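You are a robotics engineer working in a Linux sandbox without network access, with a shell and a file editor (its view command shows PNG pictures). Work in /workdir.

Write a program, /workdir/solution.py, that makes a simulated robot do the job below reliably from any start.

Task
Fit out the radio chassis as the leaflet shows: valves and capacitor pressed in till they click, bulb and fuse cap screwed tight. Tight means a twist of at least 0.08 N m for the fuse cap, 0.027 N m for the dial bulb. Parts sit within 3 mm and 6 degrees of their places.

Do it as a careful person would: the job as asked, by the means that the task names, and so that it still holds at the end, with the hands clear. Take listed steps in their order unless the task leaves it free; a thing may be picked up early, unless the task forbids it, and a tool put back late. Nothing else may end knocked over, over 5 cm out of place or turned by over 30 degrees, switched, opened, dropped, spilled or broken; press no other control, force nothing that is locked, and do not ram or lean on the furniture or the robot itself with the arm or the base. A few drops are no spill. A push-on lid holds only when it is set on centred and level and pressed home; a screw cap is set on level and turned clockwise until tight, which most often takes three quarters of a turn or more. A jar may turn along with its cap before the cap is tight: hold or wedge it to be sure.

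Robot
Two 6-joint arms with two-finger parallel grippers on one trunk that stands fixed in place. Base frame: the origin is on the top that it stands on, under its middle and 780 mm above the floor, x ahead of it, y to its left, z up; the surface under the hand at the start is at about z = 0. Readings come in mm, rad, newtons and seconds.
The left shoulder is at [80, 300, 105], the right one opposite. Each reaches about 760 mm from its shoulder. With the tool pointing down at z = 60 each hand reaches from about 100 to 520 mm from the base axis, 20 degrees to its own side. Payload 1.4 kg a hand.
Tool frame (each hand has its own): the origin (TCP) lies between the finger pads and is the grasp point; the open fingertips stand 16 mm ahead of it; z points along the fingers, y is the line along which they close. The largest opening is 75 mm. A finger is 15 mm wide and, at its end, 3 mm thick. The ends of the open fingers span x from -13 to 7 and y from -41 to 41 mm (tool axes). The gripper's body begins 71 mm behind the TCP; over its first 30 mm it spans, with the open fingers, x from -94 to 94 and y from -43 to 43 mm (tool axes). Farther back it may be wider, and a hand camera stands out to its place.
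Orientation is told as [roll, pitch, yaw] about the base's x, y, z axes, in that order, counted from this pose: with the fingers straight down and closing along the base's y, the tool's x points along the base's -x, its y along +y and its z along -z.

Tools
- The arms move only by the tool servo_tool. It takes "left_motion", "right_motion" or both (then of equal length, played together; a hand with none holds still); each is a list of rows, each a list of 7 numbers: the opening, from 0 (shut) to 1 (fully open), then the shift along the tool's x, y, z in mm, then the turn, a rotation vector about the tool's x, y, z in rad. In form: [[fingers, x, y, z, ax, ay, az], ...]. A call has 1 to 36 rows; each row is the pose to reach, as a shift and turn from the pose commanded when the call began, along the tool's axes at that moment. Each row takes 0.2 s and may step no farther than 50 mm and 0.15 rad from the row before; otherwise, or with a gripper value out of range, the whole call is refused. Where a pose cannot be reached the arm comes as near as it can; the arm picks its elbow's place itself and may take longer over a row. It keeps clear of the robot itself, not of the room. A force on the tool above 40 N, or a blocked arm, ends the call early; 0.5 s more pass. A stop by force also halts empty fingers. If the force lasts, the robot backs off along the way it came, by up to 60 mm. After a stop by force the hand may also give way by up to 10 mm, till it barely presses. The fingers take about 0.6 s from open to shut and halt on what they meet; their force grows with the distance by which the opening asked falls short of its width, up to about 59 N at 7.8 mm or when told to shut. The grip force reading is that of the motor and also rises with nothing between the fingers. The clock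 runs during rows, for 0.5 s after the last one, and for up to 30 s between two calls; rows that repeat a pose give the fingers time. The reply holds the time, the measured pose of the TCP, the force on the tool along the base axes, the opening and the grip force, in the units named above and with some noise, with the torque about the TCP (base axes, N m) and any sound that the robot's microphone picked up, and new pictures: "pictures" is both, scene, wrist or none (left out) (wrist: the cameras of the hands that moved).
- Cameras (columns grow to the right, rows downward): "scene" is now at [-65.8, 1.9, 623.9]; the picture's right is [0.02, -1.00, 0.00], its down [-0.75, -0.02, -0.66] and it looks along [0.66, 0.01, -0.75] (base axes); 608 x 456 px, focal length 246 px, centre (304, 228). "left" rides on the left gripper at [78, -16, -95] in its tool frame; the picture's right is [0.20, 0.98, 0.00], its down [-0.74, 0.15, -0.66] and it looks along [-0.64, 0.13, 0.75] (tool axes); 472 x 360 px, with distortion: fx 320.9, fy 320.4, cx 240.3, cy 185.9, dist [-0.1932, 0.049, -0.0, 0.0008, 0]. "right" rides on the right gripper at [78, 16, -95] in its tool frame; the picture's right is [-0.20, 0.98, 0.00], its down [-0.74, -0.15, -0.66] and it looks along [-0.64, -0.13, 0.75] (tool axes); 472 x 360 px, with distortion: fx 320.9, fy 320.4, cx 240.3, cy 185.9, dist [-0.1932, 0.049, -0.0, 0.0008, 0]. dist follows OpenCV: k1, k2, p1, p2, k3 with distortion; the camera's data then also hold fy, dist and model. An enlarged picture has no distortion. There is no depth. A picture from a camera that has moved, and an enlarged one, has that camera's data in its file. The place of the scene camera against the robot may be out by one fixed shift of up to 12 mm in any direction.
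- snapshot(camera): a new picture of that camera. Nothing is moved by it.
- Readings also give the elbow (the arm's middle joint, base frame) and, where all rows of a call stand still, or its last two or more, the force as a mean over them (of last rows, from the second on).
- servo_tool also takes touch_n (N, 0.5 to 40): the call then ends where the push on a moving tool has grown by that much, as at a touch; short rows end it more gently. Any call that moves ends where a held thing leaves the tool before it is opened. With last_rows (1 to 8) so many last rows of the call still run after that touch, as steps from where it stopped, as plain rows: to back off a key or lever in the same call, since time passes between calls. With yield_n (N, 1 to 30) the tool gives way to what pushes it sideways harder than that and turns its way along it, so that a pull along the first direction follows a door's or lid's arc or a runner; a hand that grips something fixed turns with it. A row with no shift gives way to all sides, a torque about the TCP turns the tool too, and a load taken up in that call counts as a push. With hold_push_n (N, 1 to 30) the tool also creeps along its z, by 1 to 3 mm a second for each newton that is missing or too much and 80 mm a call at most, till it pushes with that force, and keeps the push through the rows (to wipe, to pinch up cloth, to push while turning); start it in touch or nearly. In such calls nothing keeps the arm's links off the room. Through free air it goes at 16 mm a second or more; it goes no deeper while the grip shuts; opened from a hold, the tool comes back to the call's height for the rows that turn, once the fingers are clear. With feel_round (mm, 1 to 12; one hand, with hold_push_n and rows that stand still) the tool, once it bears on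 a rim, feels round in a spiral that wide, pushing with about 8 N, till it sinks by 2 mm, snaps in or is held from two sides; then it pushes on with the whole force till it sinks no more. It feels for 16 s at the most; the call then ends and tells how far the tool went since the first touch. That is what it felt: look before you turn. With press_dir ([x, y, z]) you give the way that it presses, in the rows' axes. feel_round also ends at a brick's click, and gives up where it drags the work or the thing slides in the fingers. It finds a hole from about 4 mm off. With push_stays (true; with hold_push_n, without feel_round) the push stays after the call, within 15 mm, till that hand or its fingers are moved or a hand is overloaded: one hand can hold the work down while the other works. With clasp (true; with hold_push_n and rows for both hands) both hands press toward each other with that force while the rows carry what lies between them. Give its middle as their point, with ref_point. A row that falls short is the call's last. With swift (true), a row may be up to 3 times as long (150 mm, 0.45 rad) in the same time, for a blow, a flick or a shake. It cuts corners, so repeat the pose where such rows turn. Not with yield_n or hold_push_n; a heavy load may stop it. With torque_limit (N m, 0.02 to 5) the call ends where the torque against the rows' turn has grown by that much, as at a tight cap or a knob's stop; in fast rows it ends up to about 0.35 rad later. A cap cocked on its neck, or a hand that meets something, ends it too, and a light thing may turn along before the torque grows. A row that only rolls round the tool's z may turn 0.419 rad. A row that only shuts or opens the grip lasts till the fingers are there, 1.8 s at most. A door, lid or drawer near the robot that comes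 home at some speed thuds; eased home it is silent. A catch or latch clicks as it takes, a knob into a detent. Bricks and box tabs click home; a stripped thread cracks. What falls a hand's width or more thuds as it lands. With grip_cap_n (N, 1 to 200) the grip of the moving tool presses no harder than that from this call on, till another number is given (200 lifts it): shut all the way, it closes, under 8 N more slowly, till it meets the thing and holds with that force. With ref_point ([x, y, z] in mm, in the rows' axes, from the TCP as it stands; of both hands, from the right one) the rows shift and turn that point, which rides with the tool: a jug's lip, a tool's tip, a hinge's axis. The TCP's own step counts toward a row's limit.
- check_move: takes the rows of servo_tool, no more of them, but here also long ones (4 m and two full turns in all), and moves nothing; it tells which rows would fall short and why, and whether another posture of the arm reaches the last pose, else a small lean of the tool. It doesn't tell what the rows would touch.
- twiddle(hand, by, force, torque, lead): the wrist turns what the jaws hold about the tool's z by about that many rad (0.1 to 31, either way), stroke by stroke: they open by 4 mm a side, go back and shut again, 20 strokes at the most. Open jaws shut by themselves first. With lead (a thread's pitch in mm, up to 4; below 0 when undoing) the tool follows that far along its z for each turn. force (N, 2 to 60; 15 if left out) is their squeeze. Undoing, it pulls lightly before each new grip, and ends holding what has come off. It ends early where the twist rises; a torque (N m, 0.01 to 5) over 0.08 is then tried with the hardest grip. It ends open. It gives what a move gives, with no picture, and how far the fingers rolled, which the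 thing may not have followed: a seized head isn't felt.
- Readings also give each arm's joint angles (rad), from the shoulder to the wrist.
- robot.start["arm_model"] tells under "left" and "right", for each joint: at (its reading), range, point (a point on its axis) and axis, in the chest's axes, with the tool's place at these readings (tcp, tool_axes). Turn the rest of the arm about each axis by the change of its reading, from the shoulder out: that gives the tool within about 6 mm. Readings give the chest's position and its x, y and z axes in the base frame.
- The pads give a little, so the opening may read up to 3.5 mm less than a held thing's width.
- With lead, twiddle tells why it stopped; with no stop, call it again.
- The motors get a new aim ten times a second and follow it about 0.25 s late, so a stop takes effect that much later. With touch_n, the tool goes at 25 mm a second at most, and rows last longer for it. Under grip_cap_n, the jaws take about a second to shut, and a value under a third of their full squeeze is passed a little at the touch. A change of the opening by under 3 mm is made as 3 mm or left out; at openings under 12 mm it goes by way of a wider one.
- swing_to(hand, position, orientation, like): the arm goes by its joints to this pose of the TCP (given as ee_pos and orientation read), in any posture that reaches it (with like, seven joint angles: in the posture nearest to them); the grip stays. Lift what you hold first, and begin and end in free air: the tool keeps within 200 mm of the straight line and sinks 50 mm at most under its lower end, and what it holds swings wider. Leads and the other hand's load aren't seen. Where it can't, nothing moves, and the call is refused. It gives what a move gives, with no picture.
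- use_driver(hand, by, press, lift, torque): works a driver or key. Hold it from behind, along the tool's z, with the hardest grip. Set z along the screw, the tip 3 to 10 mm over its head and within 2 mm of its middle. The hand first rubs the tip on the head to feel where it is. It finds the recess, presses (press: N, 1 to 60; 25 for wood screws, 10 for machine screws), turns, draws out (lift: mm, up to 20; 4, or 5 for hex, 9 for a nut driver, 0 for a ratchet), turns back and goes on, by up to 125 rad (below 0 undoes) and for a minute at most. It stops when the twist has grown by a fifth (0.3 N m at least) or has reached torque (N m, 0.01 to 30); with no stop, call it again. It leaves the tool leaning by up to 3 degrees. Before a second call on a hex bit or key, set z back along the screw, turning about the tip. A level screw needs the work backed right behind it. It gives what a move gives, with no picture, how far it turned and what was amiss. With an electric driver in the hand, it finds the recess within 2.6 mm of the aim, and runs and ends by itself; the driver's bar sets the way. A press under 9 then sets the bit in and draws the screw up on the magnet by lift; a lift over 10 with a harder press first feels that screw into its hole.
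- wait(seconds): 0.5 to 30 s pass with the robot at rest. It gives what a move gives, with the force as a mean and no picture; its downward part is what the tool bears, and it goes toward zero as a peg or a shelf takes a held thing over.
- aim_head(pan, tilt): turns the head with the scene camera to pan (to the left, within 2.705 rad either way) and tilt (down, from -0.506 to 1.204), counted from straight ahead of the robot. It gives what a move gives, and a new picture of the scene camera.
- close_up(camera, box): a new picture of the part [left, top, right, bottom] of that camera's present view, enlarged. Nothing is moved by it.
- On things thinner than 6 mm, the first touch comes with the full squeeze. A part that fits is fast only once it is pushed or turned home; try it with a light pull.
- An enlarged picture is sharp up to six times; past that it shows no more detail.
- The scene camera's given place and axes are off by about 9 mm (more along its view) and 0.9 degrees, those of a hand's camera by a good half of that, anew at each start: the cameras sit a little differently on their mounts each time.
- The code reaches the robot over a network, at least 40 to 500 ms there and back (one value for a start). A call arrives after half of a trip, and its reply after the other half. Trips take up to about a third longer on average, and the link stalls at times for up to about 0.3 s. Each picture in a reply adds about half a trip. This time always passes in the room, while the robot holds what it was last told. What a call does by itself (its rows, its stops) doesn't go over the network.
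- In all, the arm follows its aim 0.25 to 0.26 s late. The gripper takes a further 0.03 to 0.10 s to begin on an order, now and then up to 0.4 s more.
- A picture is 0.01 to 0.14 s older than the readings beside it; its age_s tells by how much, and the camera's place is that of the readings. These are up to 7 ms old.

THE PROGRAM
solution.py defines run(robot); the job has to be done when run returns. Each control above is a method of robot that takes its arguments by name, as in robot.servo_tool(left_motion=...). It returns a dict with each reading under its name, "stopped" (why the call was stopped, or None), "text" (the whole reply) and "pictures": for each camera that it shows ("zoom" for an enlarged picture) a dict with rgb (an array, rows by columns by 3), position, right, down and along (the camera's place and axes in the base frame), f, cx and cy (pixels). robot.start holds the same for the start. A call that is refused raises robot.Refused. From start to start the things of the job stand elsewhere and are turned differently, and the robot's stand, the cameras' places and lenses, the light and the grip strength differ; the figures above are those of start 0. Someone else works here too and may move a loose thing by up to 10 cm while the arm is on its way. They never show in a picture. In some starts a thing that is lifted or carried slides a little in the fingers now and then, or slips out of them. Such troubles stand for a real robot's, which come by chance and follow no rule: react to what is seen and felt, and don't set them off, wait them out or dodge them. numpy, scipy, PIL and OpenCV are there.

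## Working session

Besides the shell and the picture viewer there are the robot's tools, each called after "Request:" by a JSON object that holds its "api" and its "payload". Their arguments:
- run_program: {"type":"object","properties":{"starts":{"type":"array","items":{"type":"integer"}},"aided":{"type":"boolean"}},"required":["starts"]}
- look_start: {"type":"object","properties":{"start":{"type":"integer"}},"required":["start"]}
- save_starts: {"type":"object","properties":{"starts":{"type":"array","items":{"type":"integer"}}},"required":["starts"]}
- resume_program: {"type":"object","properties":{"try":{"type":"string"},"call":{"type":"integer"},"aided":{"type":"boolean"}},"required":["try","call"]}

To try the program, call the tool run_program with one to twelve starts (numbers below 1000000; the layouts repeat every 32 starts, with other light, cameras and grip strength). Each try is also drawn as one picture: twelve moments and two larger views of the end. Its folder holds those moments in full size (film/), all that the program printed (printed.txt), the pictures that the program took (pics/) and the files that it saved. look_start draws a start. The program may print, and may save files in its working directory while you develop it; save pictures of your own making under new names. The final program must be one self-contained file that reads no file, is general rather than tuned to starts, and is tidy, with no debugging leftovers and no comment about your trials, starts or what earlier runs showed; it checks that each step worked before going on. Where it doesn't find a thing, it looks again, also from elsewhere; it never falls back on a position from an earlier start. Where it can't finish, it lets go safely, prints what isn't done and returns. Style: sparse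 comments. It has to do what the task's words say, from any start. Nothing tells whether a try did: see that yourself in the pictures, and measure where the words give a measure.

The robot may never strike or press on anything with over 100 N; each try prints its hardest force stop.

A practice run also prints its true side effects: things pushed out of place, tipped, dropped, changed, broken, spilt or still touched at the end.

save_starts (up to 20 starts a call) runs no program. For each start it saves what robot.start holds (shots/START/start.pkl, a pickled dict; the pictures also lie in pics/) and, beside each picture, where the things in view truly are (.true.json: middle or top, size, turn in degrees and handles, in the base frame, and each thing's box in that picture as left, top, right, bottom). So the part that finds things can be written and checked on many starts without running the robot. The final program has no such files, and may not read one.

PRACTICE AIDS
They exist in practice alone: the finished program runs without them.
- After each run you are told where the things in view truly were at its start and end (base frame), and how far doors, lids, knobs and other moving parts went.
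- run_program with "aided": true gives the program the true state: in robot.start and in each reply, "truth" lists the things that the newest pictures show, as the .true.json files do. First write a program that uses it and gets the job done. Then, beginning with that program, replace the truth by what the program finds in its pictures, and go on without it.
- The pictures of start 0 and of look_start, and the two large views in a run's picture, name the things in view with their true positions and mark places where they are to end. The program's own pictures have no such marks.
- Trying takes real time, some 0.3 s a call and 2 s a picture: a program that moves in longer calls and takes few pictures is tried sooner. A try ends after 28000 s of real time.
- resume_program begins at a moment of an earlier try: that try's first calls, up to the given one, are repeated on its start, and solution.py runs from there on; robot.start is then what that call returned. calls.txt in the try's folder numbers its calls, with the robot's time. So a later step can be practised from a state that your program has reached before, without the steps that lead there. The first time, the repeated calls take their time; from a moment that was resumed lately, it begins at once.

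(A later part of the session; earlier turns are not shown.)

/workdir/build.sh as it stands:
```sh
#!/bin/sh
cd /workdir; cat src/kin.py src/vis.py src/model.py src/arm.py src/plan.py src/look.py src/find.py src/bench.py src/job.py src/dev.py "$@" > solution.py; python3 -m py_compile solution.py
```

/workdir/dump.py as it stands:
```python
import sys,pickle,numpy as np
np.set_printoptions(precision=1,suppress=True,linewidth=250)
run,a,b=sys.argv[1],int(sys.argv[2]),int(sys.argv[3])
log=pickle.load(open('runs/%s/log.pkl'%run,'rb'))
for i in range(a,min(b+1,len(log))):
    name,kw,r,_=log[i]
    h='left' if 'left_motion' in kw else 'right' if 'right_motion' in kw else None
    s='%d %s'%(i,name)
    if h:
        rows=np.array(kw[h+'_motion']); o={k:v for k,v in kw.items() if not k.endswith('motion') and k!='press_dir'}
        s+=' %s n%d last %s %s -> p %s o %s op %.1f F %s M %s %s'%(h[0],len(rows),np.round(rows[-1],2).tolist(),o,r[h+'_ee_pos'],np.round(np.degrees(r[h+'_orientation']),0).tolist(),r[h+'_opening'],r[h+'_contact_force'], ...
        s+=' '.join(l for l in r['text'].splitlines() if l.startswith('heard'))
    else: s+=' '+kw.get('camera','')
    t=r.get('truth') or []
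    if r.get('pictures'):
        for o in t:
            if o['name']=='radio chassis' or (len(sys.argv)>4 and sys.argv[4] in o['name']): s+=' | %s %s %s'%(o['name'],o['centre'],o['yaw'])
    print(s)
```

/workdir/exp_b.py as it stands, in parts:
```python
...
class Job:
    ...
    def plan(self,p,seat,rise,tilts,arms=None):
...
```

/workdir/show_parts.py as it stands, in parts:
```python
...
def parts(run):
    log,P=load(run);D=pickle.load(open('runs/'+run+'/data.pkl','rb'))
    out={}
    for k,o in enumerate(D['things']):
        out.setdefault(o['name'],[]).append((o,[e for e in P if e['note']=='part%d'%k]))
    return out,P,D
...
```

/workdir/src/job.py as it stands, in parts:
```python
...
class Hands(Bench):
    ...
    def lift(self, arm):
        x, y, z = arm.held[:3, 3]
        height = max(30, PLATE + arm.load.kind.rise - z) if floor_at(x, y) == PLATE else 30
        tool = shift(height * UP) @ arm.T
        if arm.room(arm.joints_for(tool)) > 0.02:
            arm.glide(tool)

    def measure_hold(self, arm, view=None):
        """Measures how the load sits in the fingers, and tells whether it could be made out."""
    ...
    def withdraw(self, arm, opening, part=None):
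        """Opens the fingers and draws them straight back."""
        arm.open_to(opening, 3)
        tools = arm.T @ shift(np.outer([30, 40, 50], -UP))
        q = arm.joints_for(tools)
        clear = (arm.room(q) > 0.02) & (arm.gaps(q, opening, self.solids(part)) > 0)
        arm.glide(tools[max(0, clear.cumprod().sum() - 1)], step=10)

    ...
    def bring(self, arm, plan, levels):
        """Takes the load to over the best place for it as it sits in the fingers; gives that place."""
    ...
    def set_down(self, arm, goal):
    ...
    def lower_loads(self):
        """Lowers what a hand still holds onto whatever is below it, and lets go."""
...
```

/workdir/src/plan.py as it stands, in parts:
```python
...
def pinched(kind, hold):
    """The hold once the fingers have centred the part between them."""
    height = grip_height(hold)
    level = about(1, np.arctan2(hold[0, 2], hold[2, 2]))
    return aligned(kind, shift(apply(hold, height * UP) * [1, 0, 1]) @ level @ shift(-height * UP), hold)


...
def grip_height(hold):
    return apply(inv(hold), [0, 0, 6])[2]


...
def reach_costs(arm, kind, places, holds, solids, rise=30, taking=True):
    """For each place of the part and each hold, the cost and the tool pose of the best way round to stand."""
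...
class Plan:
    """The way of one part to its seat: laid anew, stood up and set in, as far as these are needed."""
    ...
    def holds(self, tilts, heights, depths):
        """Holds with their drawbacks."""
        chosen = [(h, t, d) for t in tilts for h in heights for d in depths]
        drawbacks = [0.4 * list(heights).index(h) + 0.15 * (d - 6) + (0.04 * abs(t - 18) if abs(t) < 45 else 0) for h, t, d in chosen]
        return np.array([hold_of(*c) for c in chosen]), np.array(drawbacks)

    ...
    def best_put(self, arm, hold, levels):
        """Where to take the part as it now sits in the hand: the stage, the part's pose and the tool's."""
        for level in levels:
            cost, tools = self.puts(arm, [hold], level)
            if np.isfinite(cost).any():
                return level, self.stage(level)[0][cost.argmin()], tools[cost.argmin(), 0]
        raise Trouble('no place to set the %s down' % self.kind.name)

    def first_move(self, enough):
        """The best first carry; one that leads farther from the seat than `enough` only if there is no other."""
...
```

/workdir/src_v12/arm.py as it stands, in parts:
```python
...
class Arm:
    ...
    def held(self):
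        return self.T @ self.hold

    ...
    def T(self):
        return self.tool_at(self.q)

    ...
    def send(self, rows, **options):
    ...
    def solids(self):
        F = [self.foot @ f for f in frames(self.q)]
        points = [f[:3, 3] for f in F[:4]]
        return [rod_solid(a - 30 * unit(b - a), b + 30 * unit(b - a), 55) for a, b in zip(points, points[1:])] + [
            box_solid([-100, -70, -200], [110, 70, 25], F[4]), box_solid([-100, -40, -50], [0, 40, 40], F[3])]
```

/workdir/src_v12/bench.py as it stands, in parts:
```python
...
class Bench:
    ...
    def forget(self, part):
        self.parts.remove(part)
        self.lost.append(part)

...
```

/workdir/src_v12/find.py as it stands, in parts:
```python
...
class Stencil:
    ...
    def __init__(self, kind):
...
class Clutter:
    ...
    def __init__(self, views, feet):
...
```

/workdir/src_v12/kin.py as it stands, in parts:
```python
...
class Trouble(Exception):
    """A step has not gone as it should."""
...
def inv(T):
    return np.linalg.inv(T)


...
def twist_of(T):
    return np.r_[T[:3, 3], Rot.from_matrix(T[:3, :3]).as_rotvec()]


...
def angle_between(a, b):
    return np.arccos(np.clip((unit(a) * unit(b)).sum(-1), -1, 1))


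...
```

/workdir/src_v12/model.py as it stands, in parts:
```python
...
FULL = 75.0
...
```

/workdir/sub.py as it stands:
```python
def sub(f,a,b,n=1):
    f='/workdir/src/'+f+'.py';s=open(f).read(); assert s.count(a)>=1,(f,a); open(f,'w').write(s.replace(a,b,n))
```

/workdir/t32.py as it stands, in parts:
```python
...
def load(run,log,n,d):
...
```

```bash
cd /workdir && cat > ed2.py <<'EOF'
from sub import sub
sub('arm','''                raise Trouble('the %s arm does not get there' % self.hand)
''','''                raise Trouble('the %s arm does not get there' % self.hand)
            short = twist_of(inv(goals[chunk[-1]]) @ self.read)
            if np.linalg.norm(short[:3]) > 15 or np.linalg.norm(short[3:]) > 0.1:
                self.send([[self.grip, *row] for row in np.linspace(0, short, 8)[1:]])
                raise Trouble('the %s arm has met something' % self.hand)
''')
sub('arm','''        self.grip, self.clicked = 1.0, False
''','''        self.grip, self.clicked, self.fumbles = 1.0, False, 0
''')
sub('arm','''    @property
    def inward(self):''','''    @property
    def slipping(self):
        """Whether no more than the fingertips are still on the load."""
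        return not 0 < grip_height(self.hold) < self.load.kind.length

    @property
    def inward(self):''')
sub('job','''        arm.load, arm.hold, arm.clicked, part.likeness = part, pinched(kind, inv(arm.T) @ part.T), False, None
''','''        arm.load, arm.hold = part, pinched(kind, inv(arm.T) @ part.T)
        arm.clicked, arm.fumbles, part.likeness = False, 0, None
''')
sub('job','''            part.level, goal, put = plan.best_put(arm, hold, levels)
''','''            part.level, goal, put = plan.best_put(arm, hold, [level for level in levels if level or not arm.slipping])
''')
sub('job','''            self.measure_hold(arm)
            goal = self.bring(arm, plan, range(move.level, 4))
''','''            self.measure_hold(arm)
            if arm.slipping and angle_between(arm.held[:3, 2], part.T[:3, 2]) < 0.15:
                self.note('SLIPPING')
                self.set_down(arm, part.T)
                return False
            goal = self.bring(arm, plan, range(move.level, 4))
''')
sub('job','''                part.socket = None
                self.lift(arm)
                self.set_down(arm, self.bring(arm, Plan(self.arms, part, None, self.solids(part)), [1, 2, 3]))
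                part.level = 3
''','''                part.T, part.socket, arm.fumbles = arm.held, None, arm.fumbles + 1
                if arm.fumbles > 2:
                    self.forget(part)
                    self.lower_loads()
                else:
                    self.lift(arm)
                    self.set_down(arm, self.bring(arm, Plan(self.arms, part, None, self.solids(part)), [1, 2, 3]))
                    part.level = 3
''')
# snug openings
sub('plan','''def reach_costs(arm, kind, places, holds, solids, rise=30, taking=True):''','''def reach_costs(arm, kind, places, holds, solids, play, rise=30, taking=True):''')
sub('plan','''width + (10 if taking else 7), 50''','''width + play, 50''')
sub('plan','''    def __init__(self, cost, arm, hold, pick, level):
        self.cost, self.arm, self.hold, self.pick, self.level = cost, arm, hold, pick, level
''','''    def __init__(self, cost, arm, hold, pick, play, level):
        self.cost, self.arm, self.hold, self.pick, self.play, self.level = cost, arm, hold, pick, play, level
''')
sub('plan','''(reach_costs(arm, kind, poses, holds[ok], self.solids)[0] + onward[ok])''','''(reach_costs(arm, kind, poses, holds[ok], self.solids, 10)[0] + onward[ok])''')
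sub('plan','''poses, holds, self.solids, 30 if level''','''poses, holds, self.solids, 7, 30 if level''')
sub('plan','''    def first_move(self, enough):
        """The best first carry; one that leads farther from the seat than `enough` only if there is no other."""''','''    def first_move(self, enough, play):
        """The best first carry, with the fingers opened by `play` more than the part is wide.

        It leads farther from the seat than `enough` only if there is no other."""''')
sub('plan','''[T], holds, self.solids)]''','''[T], holds, self.solids, play)]''')
sub('plan','''holds[k], tools[k], level)''','''holds[k], tools[k], play, level)''')
sub('job','''        for give in (0, 6, 12):''','''        for give, play in ((0, 10), (0, 7), (6, 7), (12, 5)):''')
sub('job','''plan.first_move(plan.part.level - 1))''','''plan.first_move(plan.part.level - 1, play))''')
sub('job','''.first_move(2):''','''.first_move(2, play):''')
sub('job','''plan.first_move(1):''','''plan.first_move(1, play):''')
sub('job','''        arm.grip = min(1, (width + 11) / FULL)
''','''        arm.grip = min(1, (width + move.play + 1) / FULL)
''')
sub('job','''self.withdraw(arm, width + 11)''','''self.withdraw(arm, width + move.play + 1)''')
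sub('dev',"{'barred': [], 'partner': [], 'clicked': False,","{'barred': [], 'partner': [], 'clicked': False, 'fumbles': 0,")
EOF
./py ed2.py && ./build.sh && grep -n 'part.origin\|\.origin' src/*.py | cut -c1-170; sed -n '/^def search(/,/^def /p' src/find.py | head -90
```

```text
src/plan.py:8:        self.origin, self.likeness, self.ends_known = self.middle, None, not kind.spot
src/plan.py:173:        cost = np.linalg.norm(P - self.part.origin, axis=1) / 200 + np.hypot(P[:, 0] + 170, P[:, 1]) / 100 - np.minimum(gap, 110) / 30
def search(views, known, spots, solids):
    """Finds the kit in the views: where the known parts were, and at the spots that the solids leave free."""
    wanted, parts, bodies, solids = list(KIT), [], FURNITURE + COLLARS[-2:], list(solids)

    def accept(part):
        parts.append(part)
        wanted.remove(part.kind)
        bodies.append((part.kind.block, part.T))
        solids.append(part.kind.solid(part.T))
        for view in views:
            blank(view, *bodies[-1], 1)

    def fits_in(kind, T):
        return kind in wanted and not intrudes(kind, T, solids)

    for part in known:
        if floor_at(*part.T[:2, 3]) == PLATE:
            accept(part)
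    for _ in range(2):
        guesses = [(part.kind, part.T) for part in known if fits_in(part.kind, part.T)]
        for kind in [kind for kind in KINDS if kind in wanted]:
            found = [f for f in candidates(kind, views, spots, solids, 4 + 2 * wanted.count(kind)) if fits_in(kind, f[0])]
            guesses += [(kind, T) for T, score in found[:3 + 3 * wanted.count(kind)] if score > kind.usual - 0.15]
        pool = [(kind, *appraise(kind, T, views, bodies)) for kind, T in guesses]
        while good := [entry for entry in pool if entry[2] > LEAST_MERIT and fits_in(*entry[:2])]:
            kind, T = surest(good, wanted)
            accept(Part(kind, T))
            parts[-1].merit = [e[2] for e in good if e[1] is T][0]  # DEV
            pool = [(k, *appraise(k, P, views, bodies)) if np.linalg.norm((P - T)[:3, 3]) < 130 else (k, P, m)
                    for k, P, m in pool if m > -0.2 and fits_in(k, P)]
    return parts


class Clutter:
    """Whatever else stands on the table: the room that no view shows bare table through."""

    LO, HI, STEP = np.array([-250, -700, 2.5]), np.array([290, 650, 163]), 5.0

    def __init__(self, views, feet):
        shape = ((self.HI - self.LO) // self.STEP + 1).astype(int)
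        free, foreign = np.zeros((2, *shape), np.uint8)
        xy = grid(self.LO[:2], self.HI[:2], self.STEP)
        bare = [cv2.morphologyEx(view.bare.astype(np.uint8), cv2.MORPH_OPEN, np.ones((3, 3))) > 0 for view in views]

        def votes(view, mask, z):
            P = apply(inv(view.T), np.c_[xy, np.full(len(xy), z)])
            row, column, seen = Stencil.places(view, P, 0)
            return (mask[row, column] & (seen > 0)).reshape(shape[:2])

        _, labels, stats, _ = cv2.connectedComponentsWithStats((sum(votes(v, b, 0) for v, b in zip(views, bare)) > 1).astype(np.uint8))
        top = np.zeros(shape[:2], np.uint8)
        cv2.fillPoly(top, [cv2.convexHull(cv2.findNonZero((labels == 1 + stats[1:, 4].argmax()).astype(np.uint8)))], 1)
        for view, mask in zip(views, bare):
            ends = view.on_plane(grid([0, 0], [view.h - 1, view.w - 1], 1)[:, ::-1], 0).reshape(view.h, view.w, 3)
            cells = np.clip((ends[..., :2] - self.LO[:2]) / self.STEP + 0.5, 0, shape[:2] - 1).astype(int)
            strange = ~mask & (top[cells[..., 0], cells[..., 1]] > 0) & (view.depth >= view.depth.max())
            for k in range(shape[2]):
                free[..., k] += votes(view, mask, self.LO[2] + k * self.STEP)
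                foreign[..., k] += votes(view, strange, self.LO[2] + k * self.STEP)
        taken = (foreign > 1) & (foreign > 4 * free)
        # what is low on the board is shadow
        taken[..., :6] = np.where((floor_at(*xy.T) > 0).reshape(shape[0], -1, 1), taken[..., 2:7].all(2, keepdims=True), taken[..., :6])
        taken &= (np.linalg.norm(xy[:, None] - feet, axis=2).min(1) > 120).reshape(shape[0], -1, 1)
        taken = ndimage.binary_opening(np.logical_and.accumulate(taken, 2), np.ones((2, 2, 1)))
        self.heights = taken.sum(2) * self.STEP  # DEV
        self.field = (ndimage.distance_transform_edt(~taken, self.STEP) - self.STEP / 2).astype(np.float32)
        self.give = 0.0

    def distance(self, P):
        inside = np.clip(P, self.LO, self.HI - 1)
        near = ndimage.map_coordinates(self.field, np.moveaxis((inside - self.LO) / self.STEP, -1, 0), order=1, mode='nearest')
        return near + np.linalg.norm(P - inside, axis=-1) + self.give
```

```bash
cd /workdir && cat > ed3.py <<'EOF'
from sub import sub
sub('bench','''        self.parts.remove(part)
''','''        self.parts = [other for other in self.parts if other is not part]
''')
EOF
./py ed3.py && ./build.sh && ls runs/029_start58/states | tail -5 && sed -n '492,502p' runs/029_start58/calls.txt | cut -c1-120 && echo "029_start58/states/0493_advance.pkl" > tmp/resume && echo "58:4,5" > tmp/steps; ./py dump.py 029_start58 492 494 | cut -c1-200
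```

```text
0399_insert.pkl
0412_advance.pkl
0462_advance.pkl
0477_advance.pkl
0493_advance.pkl
492 924.6 s servo_tool
493 926.9 s servo_tool
494 931.6 s servo_tool
495 935.6 s servo_tool
496 935.7 s close_up
497 938.1 s servo_tool
498 939.6 s servo_tool
499 940.6 s servo_tool
500 942.1 s servo_tool
501 942.2 s close_up
502 945.9 s servo_tool
492 servo_tool l n3 last [0.51, 0.0, 0.0, 0.0, 0.0, 0.0, 0.0] {} -> p [152.4, 16.5, 56.8] o [-4.0, 50.0, 42.0] op 37.9 F [0.2, 0.7, 1.4] M [0.04, 0.07, 0.03] 
493 servo_tool l n8 last [0.51, -0.53, -1.44, -49.85, 0.0, -0.01, -0.0] {} -> p [179.2, 43.3, 88.3] o [-4.0, 50.0, 42.0] op 37.9 F [4.4, -1.7, -0.1] M [0.04, 0.02, 0.03] 
494 servo_tool l n18 last [0.51, -20.1, 161.97, -392.98, -0.07, -1.61, 0.51] {} -> p [276.7, 388.0, 321.0] o [-1.0, -46.0, 20.0] op 37.9 F [0.8, 0.9, 2.4] M [-0.05, -0.08, 0.01] 
```

Request:
{"api": "resume_program", "payload": {"try": "029_start58", "call": 493, "aided": true}}

```text
start 58: the program ran to its end; ended at 1138 s after 122 calls; force stops 0; side effects: none; picture: runs/030_start58/film.png
truly, at the start (base frame, mm): radio chassis middle [384.0, -80.0, 59.0], turned -90.0 degrees; screening can middle [393.0, 118.0, 44.0], turned -132.0 degrees; screening can middle [419.0, 358.0, 17.0], turned 1.0 degrees; screening can middle [390.0, -295.0, 44.0], turned -90.0 degrees; silver coil middle [270.0, 327.0, 28.0], turned -11.0 degrees; copper coil middle [451.0, -357.0, 37.0], turned 8.0 degrees; fuse cartridge middle [315.0, -295.0, 27.0], turned -90.0 degrees; small valve middle [304.0, 109.0, 20.0], turned -125.0 degrees; small valve middle [227.0, 354.0, 11.0], turned -43.0 degrees; small valve middle [576.0, 178.0, 11.0], turned 179.0 degrees; large valve middle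 [457.0, 126.0, 28.0], turned -134.0 degrees; red valve middle [465.0, -295.0, 49.0], turned -90.0 degrees; blue capacitor middle [486.0, -427.0, 24.0], turned -115.0 degrees; fuse cap middle [242.0, -430.0, 13.0], turned -82.0 degrees; dial bulb middle [221.0, -399.0, 8.0], turned -117.0 degrees; battery middle [240.0, -540.0, 25.0], turned -48.0 degrees
truly, at the end (base frame, mm): radio chassis middle [383.0, -80.0, 59.0], turned -90.0 degrees; screening can middle [393.0, 118.0, 44.0], turned -133.0 degrees; screening can middle [419.0, 358.0, 17.0], turned 1.0 degrees; screening can middle [390.0, -295.0, 44.0], turned -90.0 degrees; silver coil middle [270.0, 327.0, 28.0], turned -11.0 degrees; copper coil middle [451.0, -357.0, 37.0], turned 8.0 degrees; small valve middle [304.0, 110.0, 20.0], turned -125.0 degrees; small valve middle [227.0, 354.0, 11.0], turned -43.0 degrees; small valve middle [576.0, 178.0, 11.0], turned 179.0 degrees; large valve middle [430.0, -37.0, 103.0], turned -141.0 degrees; red valve middle [430.0, -157.0, 97.0], turned -68.0 degrees; blue capacitor middle [430.0, -98.0, 91.0], turned 63.0 degrees; fuse cap middle [434.0, -215.0, 84.0], turned 152.0 degrees; dial bulb middle [381.0, -225.0, 74.0], turned -134.0 degrees; rechargeable battery middle [300.0, -540.0, 25.0], turned -71.0 degrees; battery middle [240.0, -540.0, 25.0], turned -48.0 degrees
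truly, parts that move: number wheel turns from 0 (shut) to 270 (open) degrees: 0 at the start, 0 to 0 on the way, 0 at the end; coin counter switch slides from 0 (shut) to 25 (open) mm: 0 at the start, 0 to 0 on the way, 0 at the end
```

```bash
cd /workdir && : > tmp/resume; : > tmp/steps; head -32 runs/030_start58/notes.txt | cut -c1-130
```

```text
41 survey 14 red valve 0.06 [  76. -215.   48.] [-0.  0.  1.]; copper coil 0.05 [  62. -277.   37.] [0. 0. 1.]; screening can 0.01
43 move capacitor right level 0 cost 1.0 tilt 30 for capacitor
45 flip -58.06
45 confirm capacitor 0.9 244 moved [ 0.04 -0.45 -0.86] 0.32
47 at [ 0.16 -0.3  -0.83] | F [-2.5, -3.8, -0.8] M [-0.04, 0.03, -0.06] o 40.8 g 0  
50 far 0.43 176 0.88 225 [ 1.06  1.72 75.85]
50 hold 0.88 225 slid [16.35  0.44 23.44] 0.54 | F [0.7, -0.1, -2.0] M [0.07, -0.01, 0.02] o 28.6 g 51  
50 SLIPPING
53 down [-0.6  -1.48  0.22] [0.01 0.01 1.  ] | F [-0.1, 0.3, 4.3] M [-0.09, 0.09, 0.0] o 28.6 g 50  
55 move capacitor right level 0 cost 1.0 tilt 30 for capacitor
57 flip -54.87
57 confirm capacitor 0.9 244 moved [-0.23  0.16  0.16] 0.1
59 at [0.46 0.35 0.13] | F [-1.1, 0.7, 2.4] M [-0.06, 0.04, -0.04] o 41.5 g 0  
62 hold 0.88 180 slid [-0.17  0.02 -0.64] 0.55 | F [-0.1, 1.4, -3.7] M [0.06, -0.01, 0.0] o 28.7 g 50  
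64 hold 0.88 179 slid [ 0.11  0.24 -0.1 ] 0.23 | F [1.3, -0.4, 1.4] M [-0.02, 0.06, 0.05] o 28.7 g 50  
66 sight 0.79 923 [ 0.24 -0.26  0.05] tries 1
66 hold 0.88 179 slid [-0.04 -0.05 -0.12] 0.13 | F [1.3, -0.4, 1.4] M [-0.02, 0.06, 0.05] o 28.7 g 50  
66 FOOT [-0.08 -0.62 37.82] [-0. -0.] true [-1.9  0.2 37.5] 64.0 0
69 sight 0.79 926 [ 0.04 -0.64 -0.58] tries 1
69 hold 0.87 179 slid [ 0.34 -0.05 -0.12] 0.34 | F [3.3, 0.1, 1.5] M [-0.07, 0.03, 0.02] o 28.7 g 50  
69 FOOT [-0.69 -1.23 14.77] [0.01 0.01] true [-1.9  0.2 14.5] 64.0 0
75 sight 0.77 931 [ 0.33 -0.39  1.07] tries 1
75 hold 0.84 143 slid [-0.33 -0.07  0.26] 0.19 | F [0.0, -1.2, 6.3] M [-0.11, 0.08, 0.01] o 28.7 g 50  
75 FOOT [-0.04 -0.2   1.1 ] [-0.01 -0.01] true [-1.9  0.2  0.5] 63.0 1
76 sink 4 [ 0.01 -0.05  0.91] | F [-4.7, -3.9, 3.2] M [-0.02, 0.0, 0.0] o 28.7 g 50  
78 sight 0.76 936 [-0.08 -0.16  0.21] tries 1
78 hold 0.85 143 slid [-0.08 -0.01  0.09] 0.05 | F [-4.7, -3.9, 3.2] M [-0.02, 0.0, 0.0] o 28.7 g 50  
78 FOOT [-0.03 -0.04  1.09] [-0.01 -0.02] true [-1.9  0.2  0.5] 63.0 1
79 press 18 | F [1.8, -3.8, 17.9] M [-0.25, 0.36, 0.11] o 28.8 g 50  heard: snap
84 sight 0.79 951 [-0.85  1.9  -0.94] tries 1
84 EXAMINE 0.87 204 [-0.06 -0.31 -0.1 ] [ 0. -0.] true [-0.9  0.2 -0.5] 63.0 0
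84 DONE capacitor capacitor
```

Request:
{"api": "run_program", "payload": {"starts": [62,94,200,201,202,203,204,205], "aided": true}}

```text
start 62: the program ran to its end; ended at 1686 s after 930 calls; force stops 0; side effects: none; picture: runs/031_start62/film.png
truly, at the start (base frame, mm): radio chassis middle [384.0, 70.0, 59.0], turned -90.0 degrees; screening can middle [390.0, 285.0, 44.0], turned -90.0 degrees; screening can middle [276.0, 352.0, 44.0], turned -18.0 degrees; screening can middle [390.0, -145.0, 44.0], turned -90.0 degrees; silver coil middle [413.0, 413.0, 37.0], turned 82.0 degrees; copper coil middle [525.0, -199.0, 28.0], turned -150.0 degrees; fuse cartridge middle [315.0, -145.0, 27.0], turned -90.0 degrees; small valve middle [261.0, 276.0, 11.0], turned -173.0 degrees; small valve middle [388.0, 503.0, 11.0], turned -135.0 degrees; small valve middle [213.0, 494.0, 11.0], turned 118.0 degrees; large valve middle [465.0, 285.0, 55.0], turned -90.0 degrees; red valve middle [465.0, -145.0, 49.0], turned -90.0 degrees; blue capacitor middle [449.0, -238.0, 24.0], turned 134.0 degrees; fuse cap middle [308.0, -303.0, 24.0], turned 100.0 degrees; dial bulb middle [451.0, -319.0, 8.0], turned -166.0 degrees; rechargeable battery middle [300.0, -390.0, 25.0], turned -71.0 degrees
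truly, at the end (base frame, mm): radio chassis middle [383.0, 70.0, 59.0], turned -90.0 degrees; screening can middle [350.0, 195.0, 92.0], turned -105.0 degrees; screening can middle [350.0, 84.0, 92.0], turned -65.0 degrees; screening can middle [350.0, -29.0, 92.0], turned -63.0 degrees; silver coil middle [350.0, 139.0, 85.0], turned 89.0 degrees; copper coil middle [350.0, 27.0, 85.0], turned 179.0 degrees; small valve middle [350.0, 195.0, 88.0], turned 36.0 degrees; large valve middle [430.0, 113.0, 103.0], turned -109.0 degrees; red valve middle [430.0, -7.0, 97.0], turned -102.0 degrees; blue capacitor middle [430.0, 52.0, 91.0], turned 37.0 degrees; fuse cap middle [434.0, -65.0, 84.0], turned 133.0 degrees; dial bulb middle [381.0, -75.0, 74.0], turned 126.0 degrees; battery middle [240.0, -390.0, 25.0], turned -48.0 degrees; rechargeable battery middle [300.0, -390.0, 25.0], turned -71.0 degrees; battery middle [240.0, -435.0, 25.0], turned 161.0 degrees; rechargeable battery middle [300.0, -435.0, 25.0], turned -180.0 degrees
truly, parts that move: number wheel turns from 0 (shut) to 270 (open) degrees: 0 at the start, 0 to 0 on the way, 0 at the end; coin counter switch slides from 0 (shut) to 25 (open) mm: 0 at the start, 0 to 0 on the way, 0 at the end; embosser lever turns from 0 (shut) to 35 (open) degrees: -0 at the start, -0 to -0 on the way, -0 at the end
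Setback with the bulb: the bulb is not where it was

start 94: the program ran to its end; ended at 1864 s after 891 calls; force stops 0; side effects: none; picture: runs/031_start94/film.png
truly, at the start (base frame, mm): radio chassis middle [384.0, 70.0, 59.0], turned -90.0 degrees; screening can middle [390.0, 285.0, 44.0], turned -90.0 degrees; screening can middle [276.0, 352.0, 44.0], turned -18.0 degrees; screening can middle [390.0, -145.0, 44.0], turned -90.0 degrees; silver coil middle [413.0, 413.0, 37.0], turned 82.0 degrees; copper coil middle [525.0, -199.0, 28.0], turned -150.0 degrees; fuse cartridge middle [315.0, -145.0, 27.0], turned -90.0 degrees; small valve middle [261.0, 276.0, 11.0], turned -173.0 degrees; small valve middle [388.0, 503.0, 11.0], turned -135.0 degrees; small valve middle [213.0, 494.0, 11.0], turned 118.0 degrees; large valve middle [465.0, 285.0, 55.0], turned -90.0 degrees; red valve middle [465.0, -145.0, 49.0], turned -90.0 degrees; blue capacitor middle [449.0, -238.0, 24.0], turned 134.0 degrees; fuse cap middle [308.0, -303.0, 24.0], turned 100.0 degrees; dial bulb middle [451.0, -319.0, 8.0], turned -166.0 degrees; rechargeable battery middle [300.0, -390.0, 25.0], turned -71.0 degrees
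truly, at the end (base frame, mm): radio chassis middle [384.0, 70.0, 59.0], turned -90.0 degrees; screening can middle [350.0, 195.0, 92.0], turned -99.0 degrees; screening can middle [351.0, 84.0, 92.0], turned -65.0 degrees; screening can middle [351.0, -28.0, 92.0], turned -79.0 degrees; silver coil middle [351.0, 139.0, 85.0], turned 90.0 degrees; copper coil middle [351.0, 27.0, 85.0], turned -180.0 degrees; small valve middle [351.0, 195.0, 88.0], turned 37.0 degrees; large valve middle [431.0, 113.0, 103.0], turned -120.0 degrees; red valve middle [431.0, -7.0, 97.0], turned -96.0 degrees; blue capacitor middle [431.0, 52.0, 91.0], turned 15.0 degrees; fuse cap middle [436.0, -65.0, 84.0], turned 135.0 degrees; dial bulb middle [383.0, -75.0, 74.0], turned -151.0 degrees; rechargeable battery middle [300.0, -390.0, 25.0], turned -71.0 degrees; battery middle [240.0, -390.0, 25.0], turned -48.0 degrees; rechargeable battery middle [300.0, -435.0, 25.0], turned -180.0 degrees; battery middle [240.0, -435.0, 25.0], turned 161.0 degrees
truly, parts that move: number wheel turns from 0 (shut) to 270 (open) degrees: 0 at the start, 0 to 0 on the way, 0 at the end; coin counter switch slides from 0 (shut) to 25 (open) mm: 0 at the start, 0 to 0 on the way, 0 at the end; embosser lever turns from 0 (shut) to 35 (open) degrees: -0 at the start, -0 to -0 on the way, -0 at the end
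Setback with the bulb: the bulb is not where it was

start 200: the program ran to its end; ended at 1465 s after 838 calls; force stops 0; side effects: none; picture: runs/031_start200/film.png
truly, at the start (base frame, mm): radio chassis middle [384.0, 20.0, 59.0], turned -90.0 degrees; screening can middle [390.0, 235.0, 44.0], turned -90.0 degrees; screening can middle [254.0, 266.0, 35.0], turned -127.0 degrees; screening can middle [360.0, -191.0, 44.0], turned 92.0 degrees; silver coil middle [357.0, 426.0, 28.0], turned -115.0 degrees; copper coil middle [485.0, -313.0, 37.0], turned -175.0 degrees; fuse cartridge middle [291.0, -196.0, 27.0], turned -75.0 degrees; small valve middle [258.0, 118.0, 15.0], turned 155.0 degrees; small valve middle [238.0, 365.0, 11.0], turned -160.0 degrees; small valve middle [311.0, 390.0, 19.0], turned 4.0 degrees; large valve middle [465.0, 235.0, 55.0], turned -90.0 degrees; red valve middle [465.0, -195.0, 49.0], turned -90.0 degrees; blue capacitor middle [449.0, -392.0, 15.0], turned -36.0 degrees; fuse cap middle [290.0, -330.0, 24.0], turned -78.0 degrees; rechargeable battery middle [300.0, -440.0, 25.0], turned -71.0 degrees; number wheel middle [505.0, -470.0, 52.0], turned to 0.0 degrees (shut 0.0, open 270.0)
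truly, at the end (base frame, mm): radio chassis middle [384.0, 20.0, 59.0], turned -90.0 degrees; screening can middle [350.0, 145.0, 92.0], turned -111.0 degrees; screening can middle [351.0, 33.0, 92.0], turned -177.0 degrees; screening can middle [350.0, -80.0, 92.0], turned 123.0 degrees; silver coil middle [351.0, 89.0, 85.0], turned 179.0 degrees; copper coil middle [351.0, -23.0, 85.0], turned 180.0 degrees; small valve middle [351.0, 145.0, 88.0], turned 88.0 degrees; large valve middle [431.0, 63.0, 103.0], turned -112.0 degrees; red valve middle [431.0, -57.0, 97.0], turned -90.0 degrees; blue capacitor middle [431.0, 2.0, 91.0], turned -137.0 degrees; fuse cap middle [435.0, -115.0, 84.0], turned -46.0 degrees; dial bulb middle [382.0, -125.0, 74.0], turned 149.0 degrees; rechargeable battery middle [300.0, -440.0, 25.0], turned -71.0 degrees; battery middle [240.0, -440.0, 25.0], turned -48.0 degrees; rechargeable battery middle [300.0, -485.0, 25.0], turned -180.0 degrees; battery middle [240.0, -485.0, 25.0], turned 161.0 degrees
truly, parts that move: number wheel turns from 0 (shut) to 270 (open) degrees: 0 at the start, 0 to 0 on the way, 0 at the end; coin counter switch slides from 0 (shut) to 25 (open) mm: 0 at the start, 0 to 0 on the way, 0 at the end

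start 201: the program ran to its end; ended at 1558 s after 875 calls; force stops 0; side effects: none; picture: runs/031_start201/film.png
truly, at the start (base frame, mm): radio chassis middle [384.0, -30.0, 59.0], turned -90.0 degrees; screening can middle [366.0, 171.0, 44.0], turned 151.0 degrees; screening can middle [292.0, 212.0, 44.0], turned 168.0 degrees; screening can middle [402.0, -228.0, 44.0], turned -117.0 degrees; silver coil middle [447.0, 289.0, 37.0], turned 161.0 degrees; copper coil middle [556.0, -318.0, 13.0], turned -178.0 degrees; fuse cartridge middle [260.0, -169.0, 18.0], turned -18.0 degrees; small valve middle [279.0, 157.0, 20.0], turned -61.0 degrees; small valve middle [226.0, 356.0, 11.0], turned -105.0 degrees; small valve middle [257.0, 293.0, 11.0], turned -174.0 degrees; large valve middle [465.0, 185.0, 55.0], turned -90.0 degrees; red valve middle [465.0, -245.0, 49.0], turned -90.0 degrees; blue capacitor middle [416.0, -304.0, 24.0], turned 5.0 degrees; fuse cap middle [306.0, -434.0, 13.0], turned -178.0 degrees; dial bulb middle [450.0, -381.0, 17.0], turned 123.0 degrees; number wheel middle [505.0, -520.0, 52.0], turned to 0.0 degrees (shut 0.0, open 270.0)
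truly, at the end (base frame, mm): radio chassis middle [384.0, -30.0, 59.0], turned -90.0 degrees; screening can middle [350.0, -17.0, 92.0], turned 118.0 degrees; screening can middle [350.0, 95.0, 92.0], turned 153.0 degrees; screening can middle [350.0, -128.0, 92.0], turned -178.0 degrees; silver coil middle [350.0, 39.0, 85.0], turned -180.0 degrees; copper coil middle [350.0, -73.0, 85.0], turned -90.0 degrees; large valve middle [430.0, 13.0, 103.0], turned -103.0 degrees; red valve middle [430.0, -107.0, 97.0], turned -75.0 degrees; blue capacitor middle [430.0, -48.0, 91.0], turned -116.0 degrees; fuse cap middle [435.0, -165.0, 84.0], turned -47.0 degrees; dial bulb middle [382.0, -175.0, 74.0], turned 112.0 degrees; rechargeable battery middle [308.0, -490.0, 25.0], turned -70.0 degrees; battery middle [240.0, -490.0, 25.0], turned -48.0 degrees; rechargeable battery middle [304.0, -530.0, 25.0], turned 171.0 degrees; battery middle [240.0, -535.0, 25.0], turned 161.0 degrees; battery middle [300.0, -580.0, 25.0], turned -157.0 degrees
truly, parts that move: number wheel turns from 0 (shut) to 270 (open) degrees: 0 at the start, 0 to 0 on the way, 0 at the end; coin counter switch slides from 0 (shut) to 25 (open) mm: 0 at the start, 0 to 0 on the way, 0 at the end

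start 202: the program ran to its end; ended at 1652 s after 895 calls; force stops 0; side effects: none; picture: runs/031_start202/film.png
truly, at the start (base frame, mm): radio chassis middle [384.0, -80.0, 59.0], turned -90.0 degrees; screening can middle [390.0, 135.0, 44.0], turned -90.0 degrees; screening can middle [365.0, 379.0, 35.0], turned -99.0 degrees; screening can middle [352.0, -278.0, 44.0], turned 149.0 degrees; silver coil middle [440.0, 313.0, 28.0], turned 0.0 degrees; copper coil middle [286.0, -353.0, 37.0], turned -163.0 degrees; fuse cartridge middle [308.0, -270.0, 27.0], turned -72.0 degrees; small valve middle [311.0, 113.0, 20.0], turned -48.0 degrees; small valve middle [479.0, 283.0, 20.0], turned 75.0 degrees; small valve middle [455.0, 242.0, 20.0], turned -16.0 degrees; large valve middle [465.0, 135.0, 55.0], turned -90.0 degrees; red valve middle [460.0, -277.0, 24.0], turned 93.0 degrees; blue capacitor middle [399.0, -448.0, 24.0], turned 47.0 degrees; dial bulb middle [437.0, -405.0, 17.0], turned 96.0 degrees; radio board middle [390.0, -80.0, 9.0], turned -90.0 degrees; radio leaflet middle [605.0, -80.0, 133.0], turned -90.0 degrees
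truly, at the end (base frame, mm): radio chassis middle [384.0, -80.0, 59.0], turned -90.0 degrees; screening can middle [350.0, -178.0, 92.0], turned -99.0 degrees; screening can middle [350.0, 46.0, 92.0], turned -155.0 degrees; screening can middle [351.0, -66.0, 92.0], turned 118.0 degrees; silver coil middle [351.0, -11.0, 85.0], turned 89.0 degrees; copper coil middle [350.0, -123.0, 85.0], turned 180.0 degrees; small valve middle [350.0, -67.0, 88.0], turned -138.0 degrees; small valve middle [351.0, 45.0, 88.0], turned 39.0 degrees; large valve middle [431.0, -37.0, 103.0], turned -107.0 degrees; red valve middle [430.0, -157.0, 97.0], turned -92.0 degrees; blue capacitor middle [430.0, -98.0, 91.0], turned -8.0 degrees; fuse cap middle [435.0, -215.0, 84.0], turned 1.0 degrees; dial bulb middle [382.0, -225.0, 74.0], turned 135.0 degrees; rechargeable battery middle [300.0, -540.0, 25.0], turned -71.0 degrees; battery middle [240.0, -540.0, 25.0], turned -48.0 degrees; rechargeable battery middle [300.0, -585.0, 25.0], turned -180.0 degrees
truly, parts that move: number wheel turns from 0 (shut) to 270 (open) degrees: 0 at the start, 0 to 0 on the way, 0 at the end; coin counter switch slides from 0 (shut) to 25 (open) mm: 0 at the start, 0 to 0 on the way, 0 at the end

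start 203: the program ran to its end; ended at 1608 s after 893 calls; force stops 0; side effects: none; picture: runs/031_start203/film.png
truly, at the start (base frame, mm): radio chassis middle [384.0, -80.0, 59.0], turned -90.0 degrees; screening can middle [402.0, 124.0, 44.0], turned 84.0 degrees; screening can middle [541.0, 217.0, 16.0], turned 88.0 degrees; screening can middle [370.0, -296.0, 44.0], turned -140.0 degrees; silver coil middle [271.0, 386.0, 28.0], turned 153.0 degrees; fuse cartridge middle [315.0, -295.0, 27.0], turned -90.0 degrees; small valve middle [207.0, 96.0, 11.0], turned 15.0 degrees; small valve middle [293.0, 365.0, 11.0], turned 133.0 degrees; small valve middle [262.0, 231.0, 16.0], turned 162.0 degrees; large valve middle [465.0, 135.0, 55.0], turned -90.0 degrees; red valve middle [465.0, -295.0, 49.0], turned -90.0 degrees; blue capacitor middle [432.0, -376.0, 24.0], turned 21.0 degrees; fuse cap middle [342.0, -485.0, 13.0], turned -172.0 degrees; dial bulb middle [242.0, -397.0, 8.0], turned 126.0 degrees; radio board middle [390.0, -80.0, 9.0], turned -90.0 degrees; radio leaflet middle [605.0, -80.0, 133.0], turned -90.0 degrees
truly, at the end (base frame, mm): radio chassis middle [384.0, -80.0, 59.0], turned -90.0 degrees; screening can middle [350.0, 45.0, 92.0], turned 114.0 degrees; screening can middle [350.0, -179.0, 92.0], turned -151.0 degrees; screening can middle [351.0, -67.0, 92.0], turned -114.0 degrees; silver coil middle [351.0, -11.0, 85.0], turned 90.0 degrees; copper coil middle [350.0, -123.0, 85.0], turned -90.0 degrees; small valve middle [350.0, -179.0, 88.0], turned 6.0 degrees; large valve middle [431.0, -37.0, 103.0], turned -107.0 degrees; red valve middle [430.0, -157.0, 97.0], turned -69.0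 degrees; blue capacitor middle [430.0, -98.0, 91.0], turned 18.0 degrees; fuse cap middle [435.0, -215.0, 84.0], turned -176.0 degrees; dial bulb middle [382.0, -225.0, 74.0], turned -129.0 degrees; rechargeable battery middle [300.0, -540.0, 25.0], turned -71.0 degrees; battery middle [240.0, -540.0, 25.0], turned -48.0 degrees; rechargeable battery middle [300.0, -585.0, 25.0], turned -180.0 degrees; battery middle [240.0, -585.0, 25.0], turned 161.0 degrees
truly, parts that move: number wheel turns from 0 (shut) to 270 (open) degrees: 0 at the start, 0 to 0 on the way, 0 at the end

start 204: the program ran to its end; ended at 1535 s after 902 calls; force stops 0; side effects: none; picture: runs/031_start204/film.png
truly, at the start (base frame, mm): radio chassis middle [384.0, 20.0, 59.0], turned -90.0 degrees; screening can middle [369.0, 217.0, 44.0], turned -105.0 degrees; screening can middle [390.0, -195.0, 44.0], turned -90.0 degrees; copper coil middle [559.0, -274.0, 13.0], turned -103.0 degrees; fuse cartridge middle [285.0, -180.0, 27.0], turned -154.0 degrees; small valve middle [165.0, 22.0, 11.0], turned 39.0 degrees; small valve middle [436.0, 468.0, 11.0], turned 102.0 degrees; small valve middle [311.0, 322.0, 20.0], turned 36.0 degrees; large valve middle [465.0, 235.0, 55.0], turned -90.0 degrees; red valve middle [465.0, -195.0, 49.0], turned -90.0 degrees; blue capacitor middle [366.0, -267.0, 24.0], turned -30.0 degrees; fuse cap middle [383.0, -316.0, 24.0], turned -100.0 degrees; dial bulb middle [477.0, -322.0, 17.0], turned 79.0 degrees; rechargeable battery middle [300.0, -440.0, 25.0], turned -71.0 degrees; number wheel middle [505.0, -470.0, 52.0], turned to 0.0 degrees (shut 0.0, open 270.0); label embosser middle [527.0, -478.0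, 43.0], turned -90.0 degrees
truly, at the end (base frame, mm): radio chassis middle [384.0, 20.0, 59.0], turned -90.0 degrees; screening can middle [351.0, -79.0, 92.0], turned -63.0 degrees; screening can middle [351.0, 146.0, 92.0], turned -98.0 degrees; screening can middle [351.0, 34.0, 92.0], turned -62.0 degrees; silver coil middle [351.0, 89.0, 85.0], turned 179.0 degrees; copper coil middle [351.0, -23.0, 85.0], turned 1.0 degrees; small valve middle [351.0, 33.0, 88.0], turned 109.0 degrees; small valve middle [351.0, -79.0, 88.0], turned -110.0 degrees; large valve middle [431.0, 63.0, 103.0], turned -112.0 degrees; red valve middle [431.0, -57.0, 97.0], turned -88.0 degrees; blue capacitor middle [431.0, 2.0, 91.0], turned -29.0 degrees; fuse cap middle [436.0, -115.0, 84.0], turned -76.0 degrees; dial bulb middle [383.0, -125.0, 74.0], turned 154.0 degrees; rechargeable battery middle [300.0, -440.0, 25.0], turned -71.0 degrees; battery middle [240.0, -440.0, 25.0], turned -48.0 degrees; rechargeable battery middle [300.0, -485.0, 25.0], turned -180.0 degrees
truly, parts that move: number wheel turns from 0 (shut) to 270 (open) degrees: 0 at the start, 0 to 0 on the way, 0 at the end; coin counter switch slides from 0 (shut) to 25 (open) mm: 0 at the start, 0 to 0 on the way, 0 at the end
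Setback with the fuse cap: the fuse cap is not where it was

start 205: the program ran to its end; ended at 1559 s after 896 calls; force stops 0; side effects: none; picture: runs/031_start205/film.png
truly, at the start (base frame, mm): radio chassis middle [384.0, 70.0, 59.0], turned -90.0 degrees; screening can middle [390.0, 271.0, 44.0], turned 106.0 degrees; screening can middle [379.0, 366.0, 44.0], turned 179.0 degrees; screening can middle [390.0, -145.0, 44.0], turned -90.0 degrees; silver coil middle [557.0, 388.0, 13.0], turned 97.0 degrees; copper coil middle [221.0, -154.0, 13.0], turned 54.0 degrees; fuse cartridge middle [322.0, -124.0, 27.0], turned -39.0 degrees; small valve middle [258.0, 182.0, 16.0], turned 151.0 degrees; small valve middle [249.0, 339.0, 15.0], turned 142.0 degrees; large valve middle [465.0, 285.0, 55.0], turned -90.0 degrees; red valve middle [465.0, -145.0, 49.0], turned -90.0 degrees; blue capacitor middle [427.0, -319.0, 21.0], turned -126.0 degrees; fuse cap middle [333.0, -334.0, 15.0], turned -166.0 degrees; dial bulb middle [274.0, -231.0, 17.0], turned -79.0 degrees; rechargeable battery middle [300.0, -390.0, 25.0], turned -71.0 degrees; number wheel middle [505.0, -420.0, 52.0], turned to 0.0 degrees (shut 0.0, open 270.0)
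truly, at the end (base frame, mm): radio chassis middle [385.0, 70.0, 59.0], turned -90.0 degrees; screening can middle [352.0, -30.0, 92.0], turned 100.0 degrees; screening can middle [351.0, 195.0, 92.0], turned 160.0 degrees; screening can middle [352.0, 83.0, 92.0], turned -65.0 degrees; silver coil middle [351.0, 138.0, 85.0], turned 0.0 degrees; copper coil middle [351.0, 26.0, 85.0], turned -179.0 degrees; large valve middle [431.0, 113.0, 103.0], turned -113.0 degrees; red valve middle [431.0, -7.0, 97.0], turned -101.0 degrees; blue capacitor middle [431.0, 52.0, 91.0], turned 19.0 degrees; fuse cap middle [437.0, -65.0, 84.0], turned -105.0 degrees; dial bulb middle [384.0, -75.0, 74.0], turned 166.0 degrees; rechargeable battery middle [300.0, -390.0, 25.0], turned -71.0 degrees; battery middle [240.0, -390.0, 25.0], turned -48.0 degrees; rechargeable battery middle [300.0, -435.0, 25.0], turned -180.0 degrees; battery middle [240.0, -435.0, 25.0], turned 161.0 degrees; battery middle [300.0, -480.0, 25.0], turned -157.0 degrees
truly, parts that move: number wheel turns from 0 (shut) to 270 (open) degrees: 0 at the start, 0 to 0 on the way, 0 at the end; coin counter switch slides from 0 (shut) to 25 (open) mm: 0 at the start, 0 to 0 on the way, 0 at the end
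```

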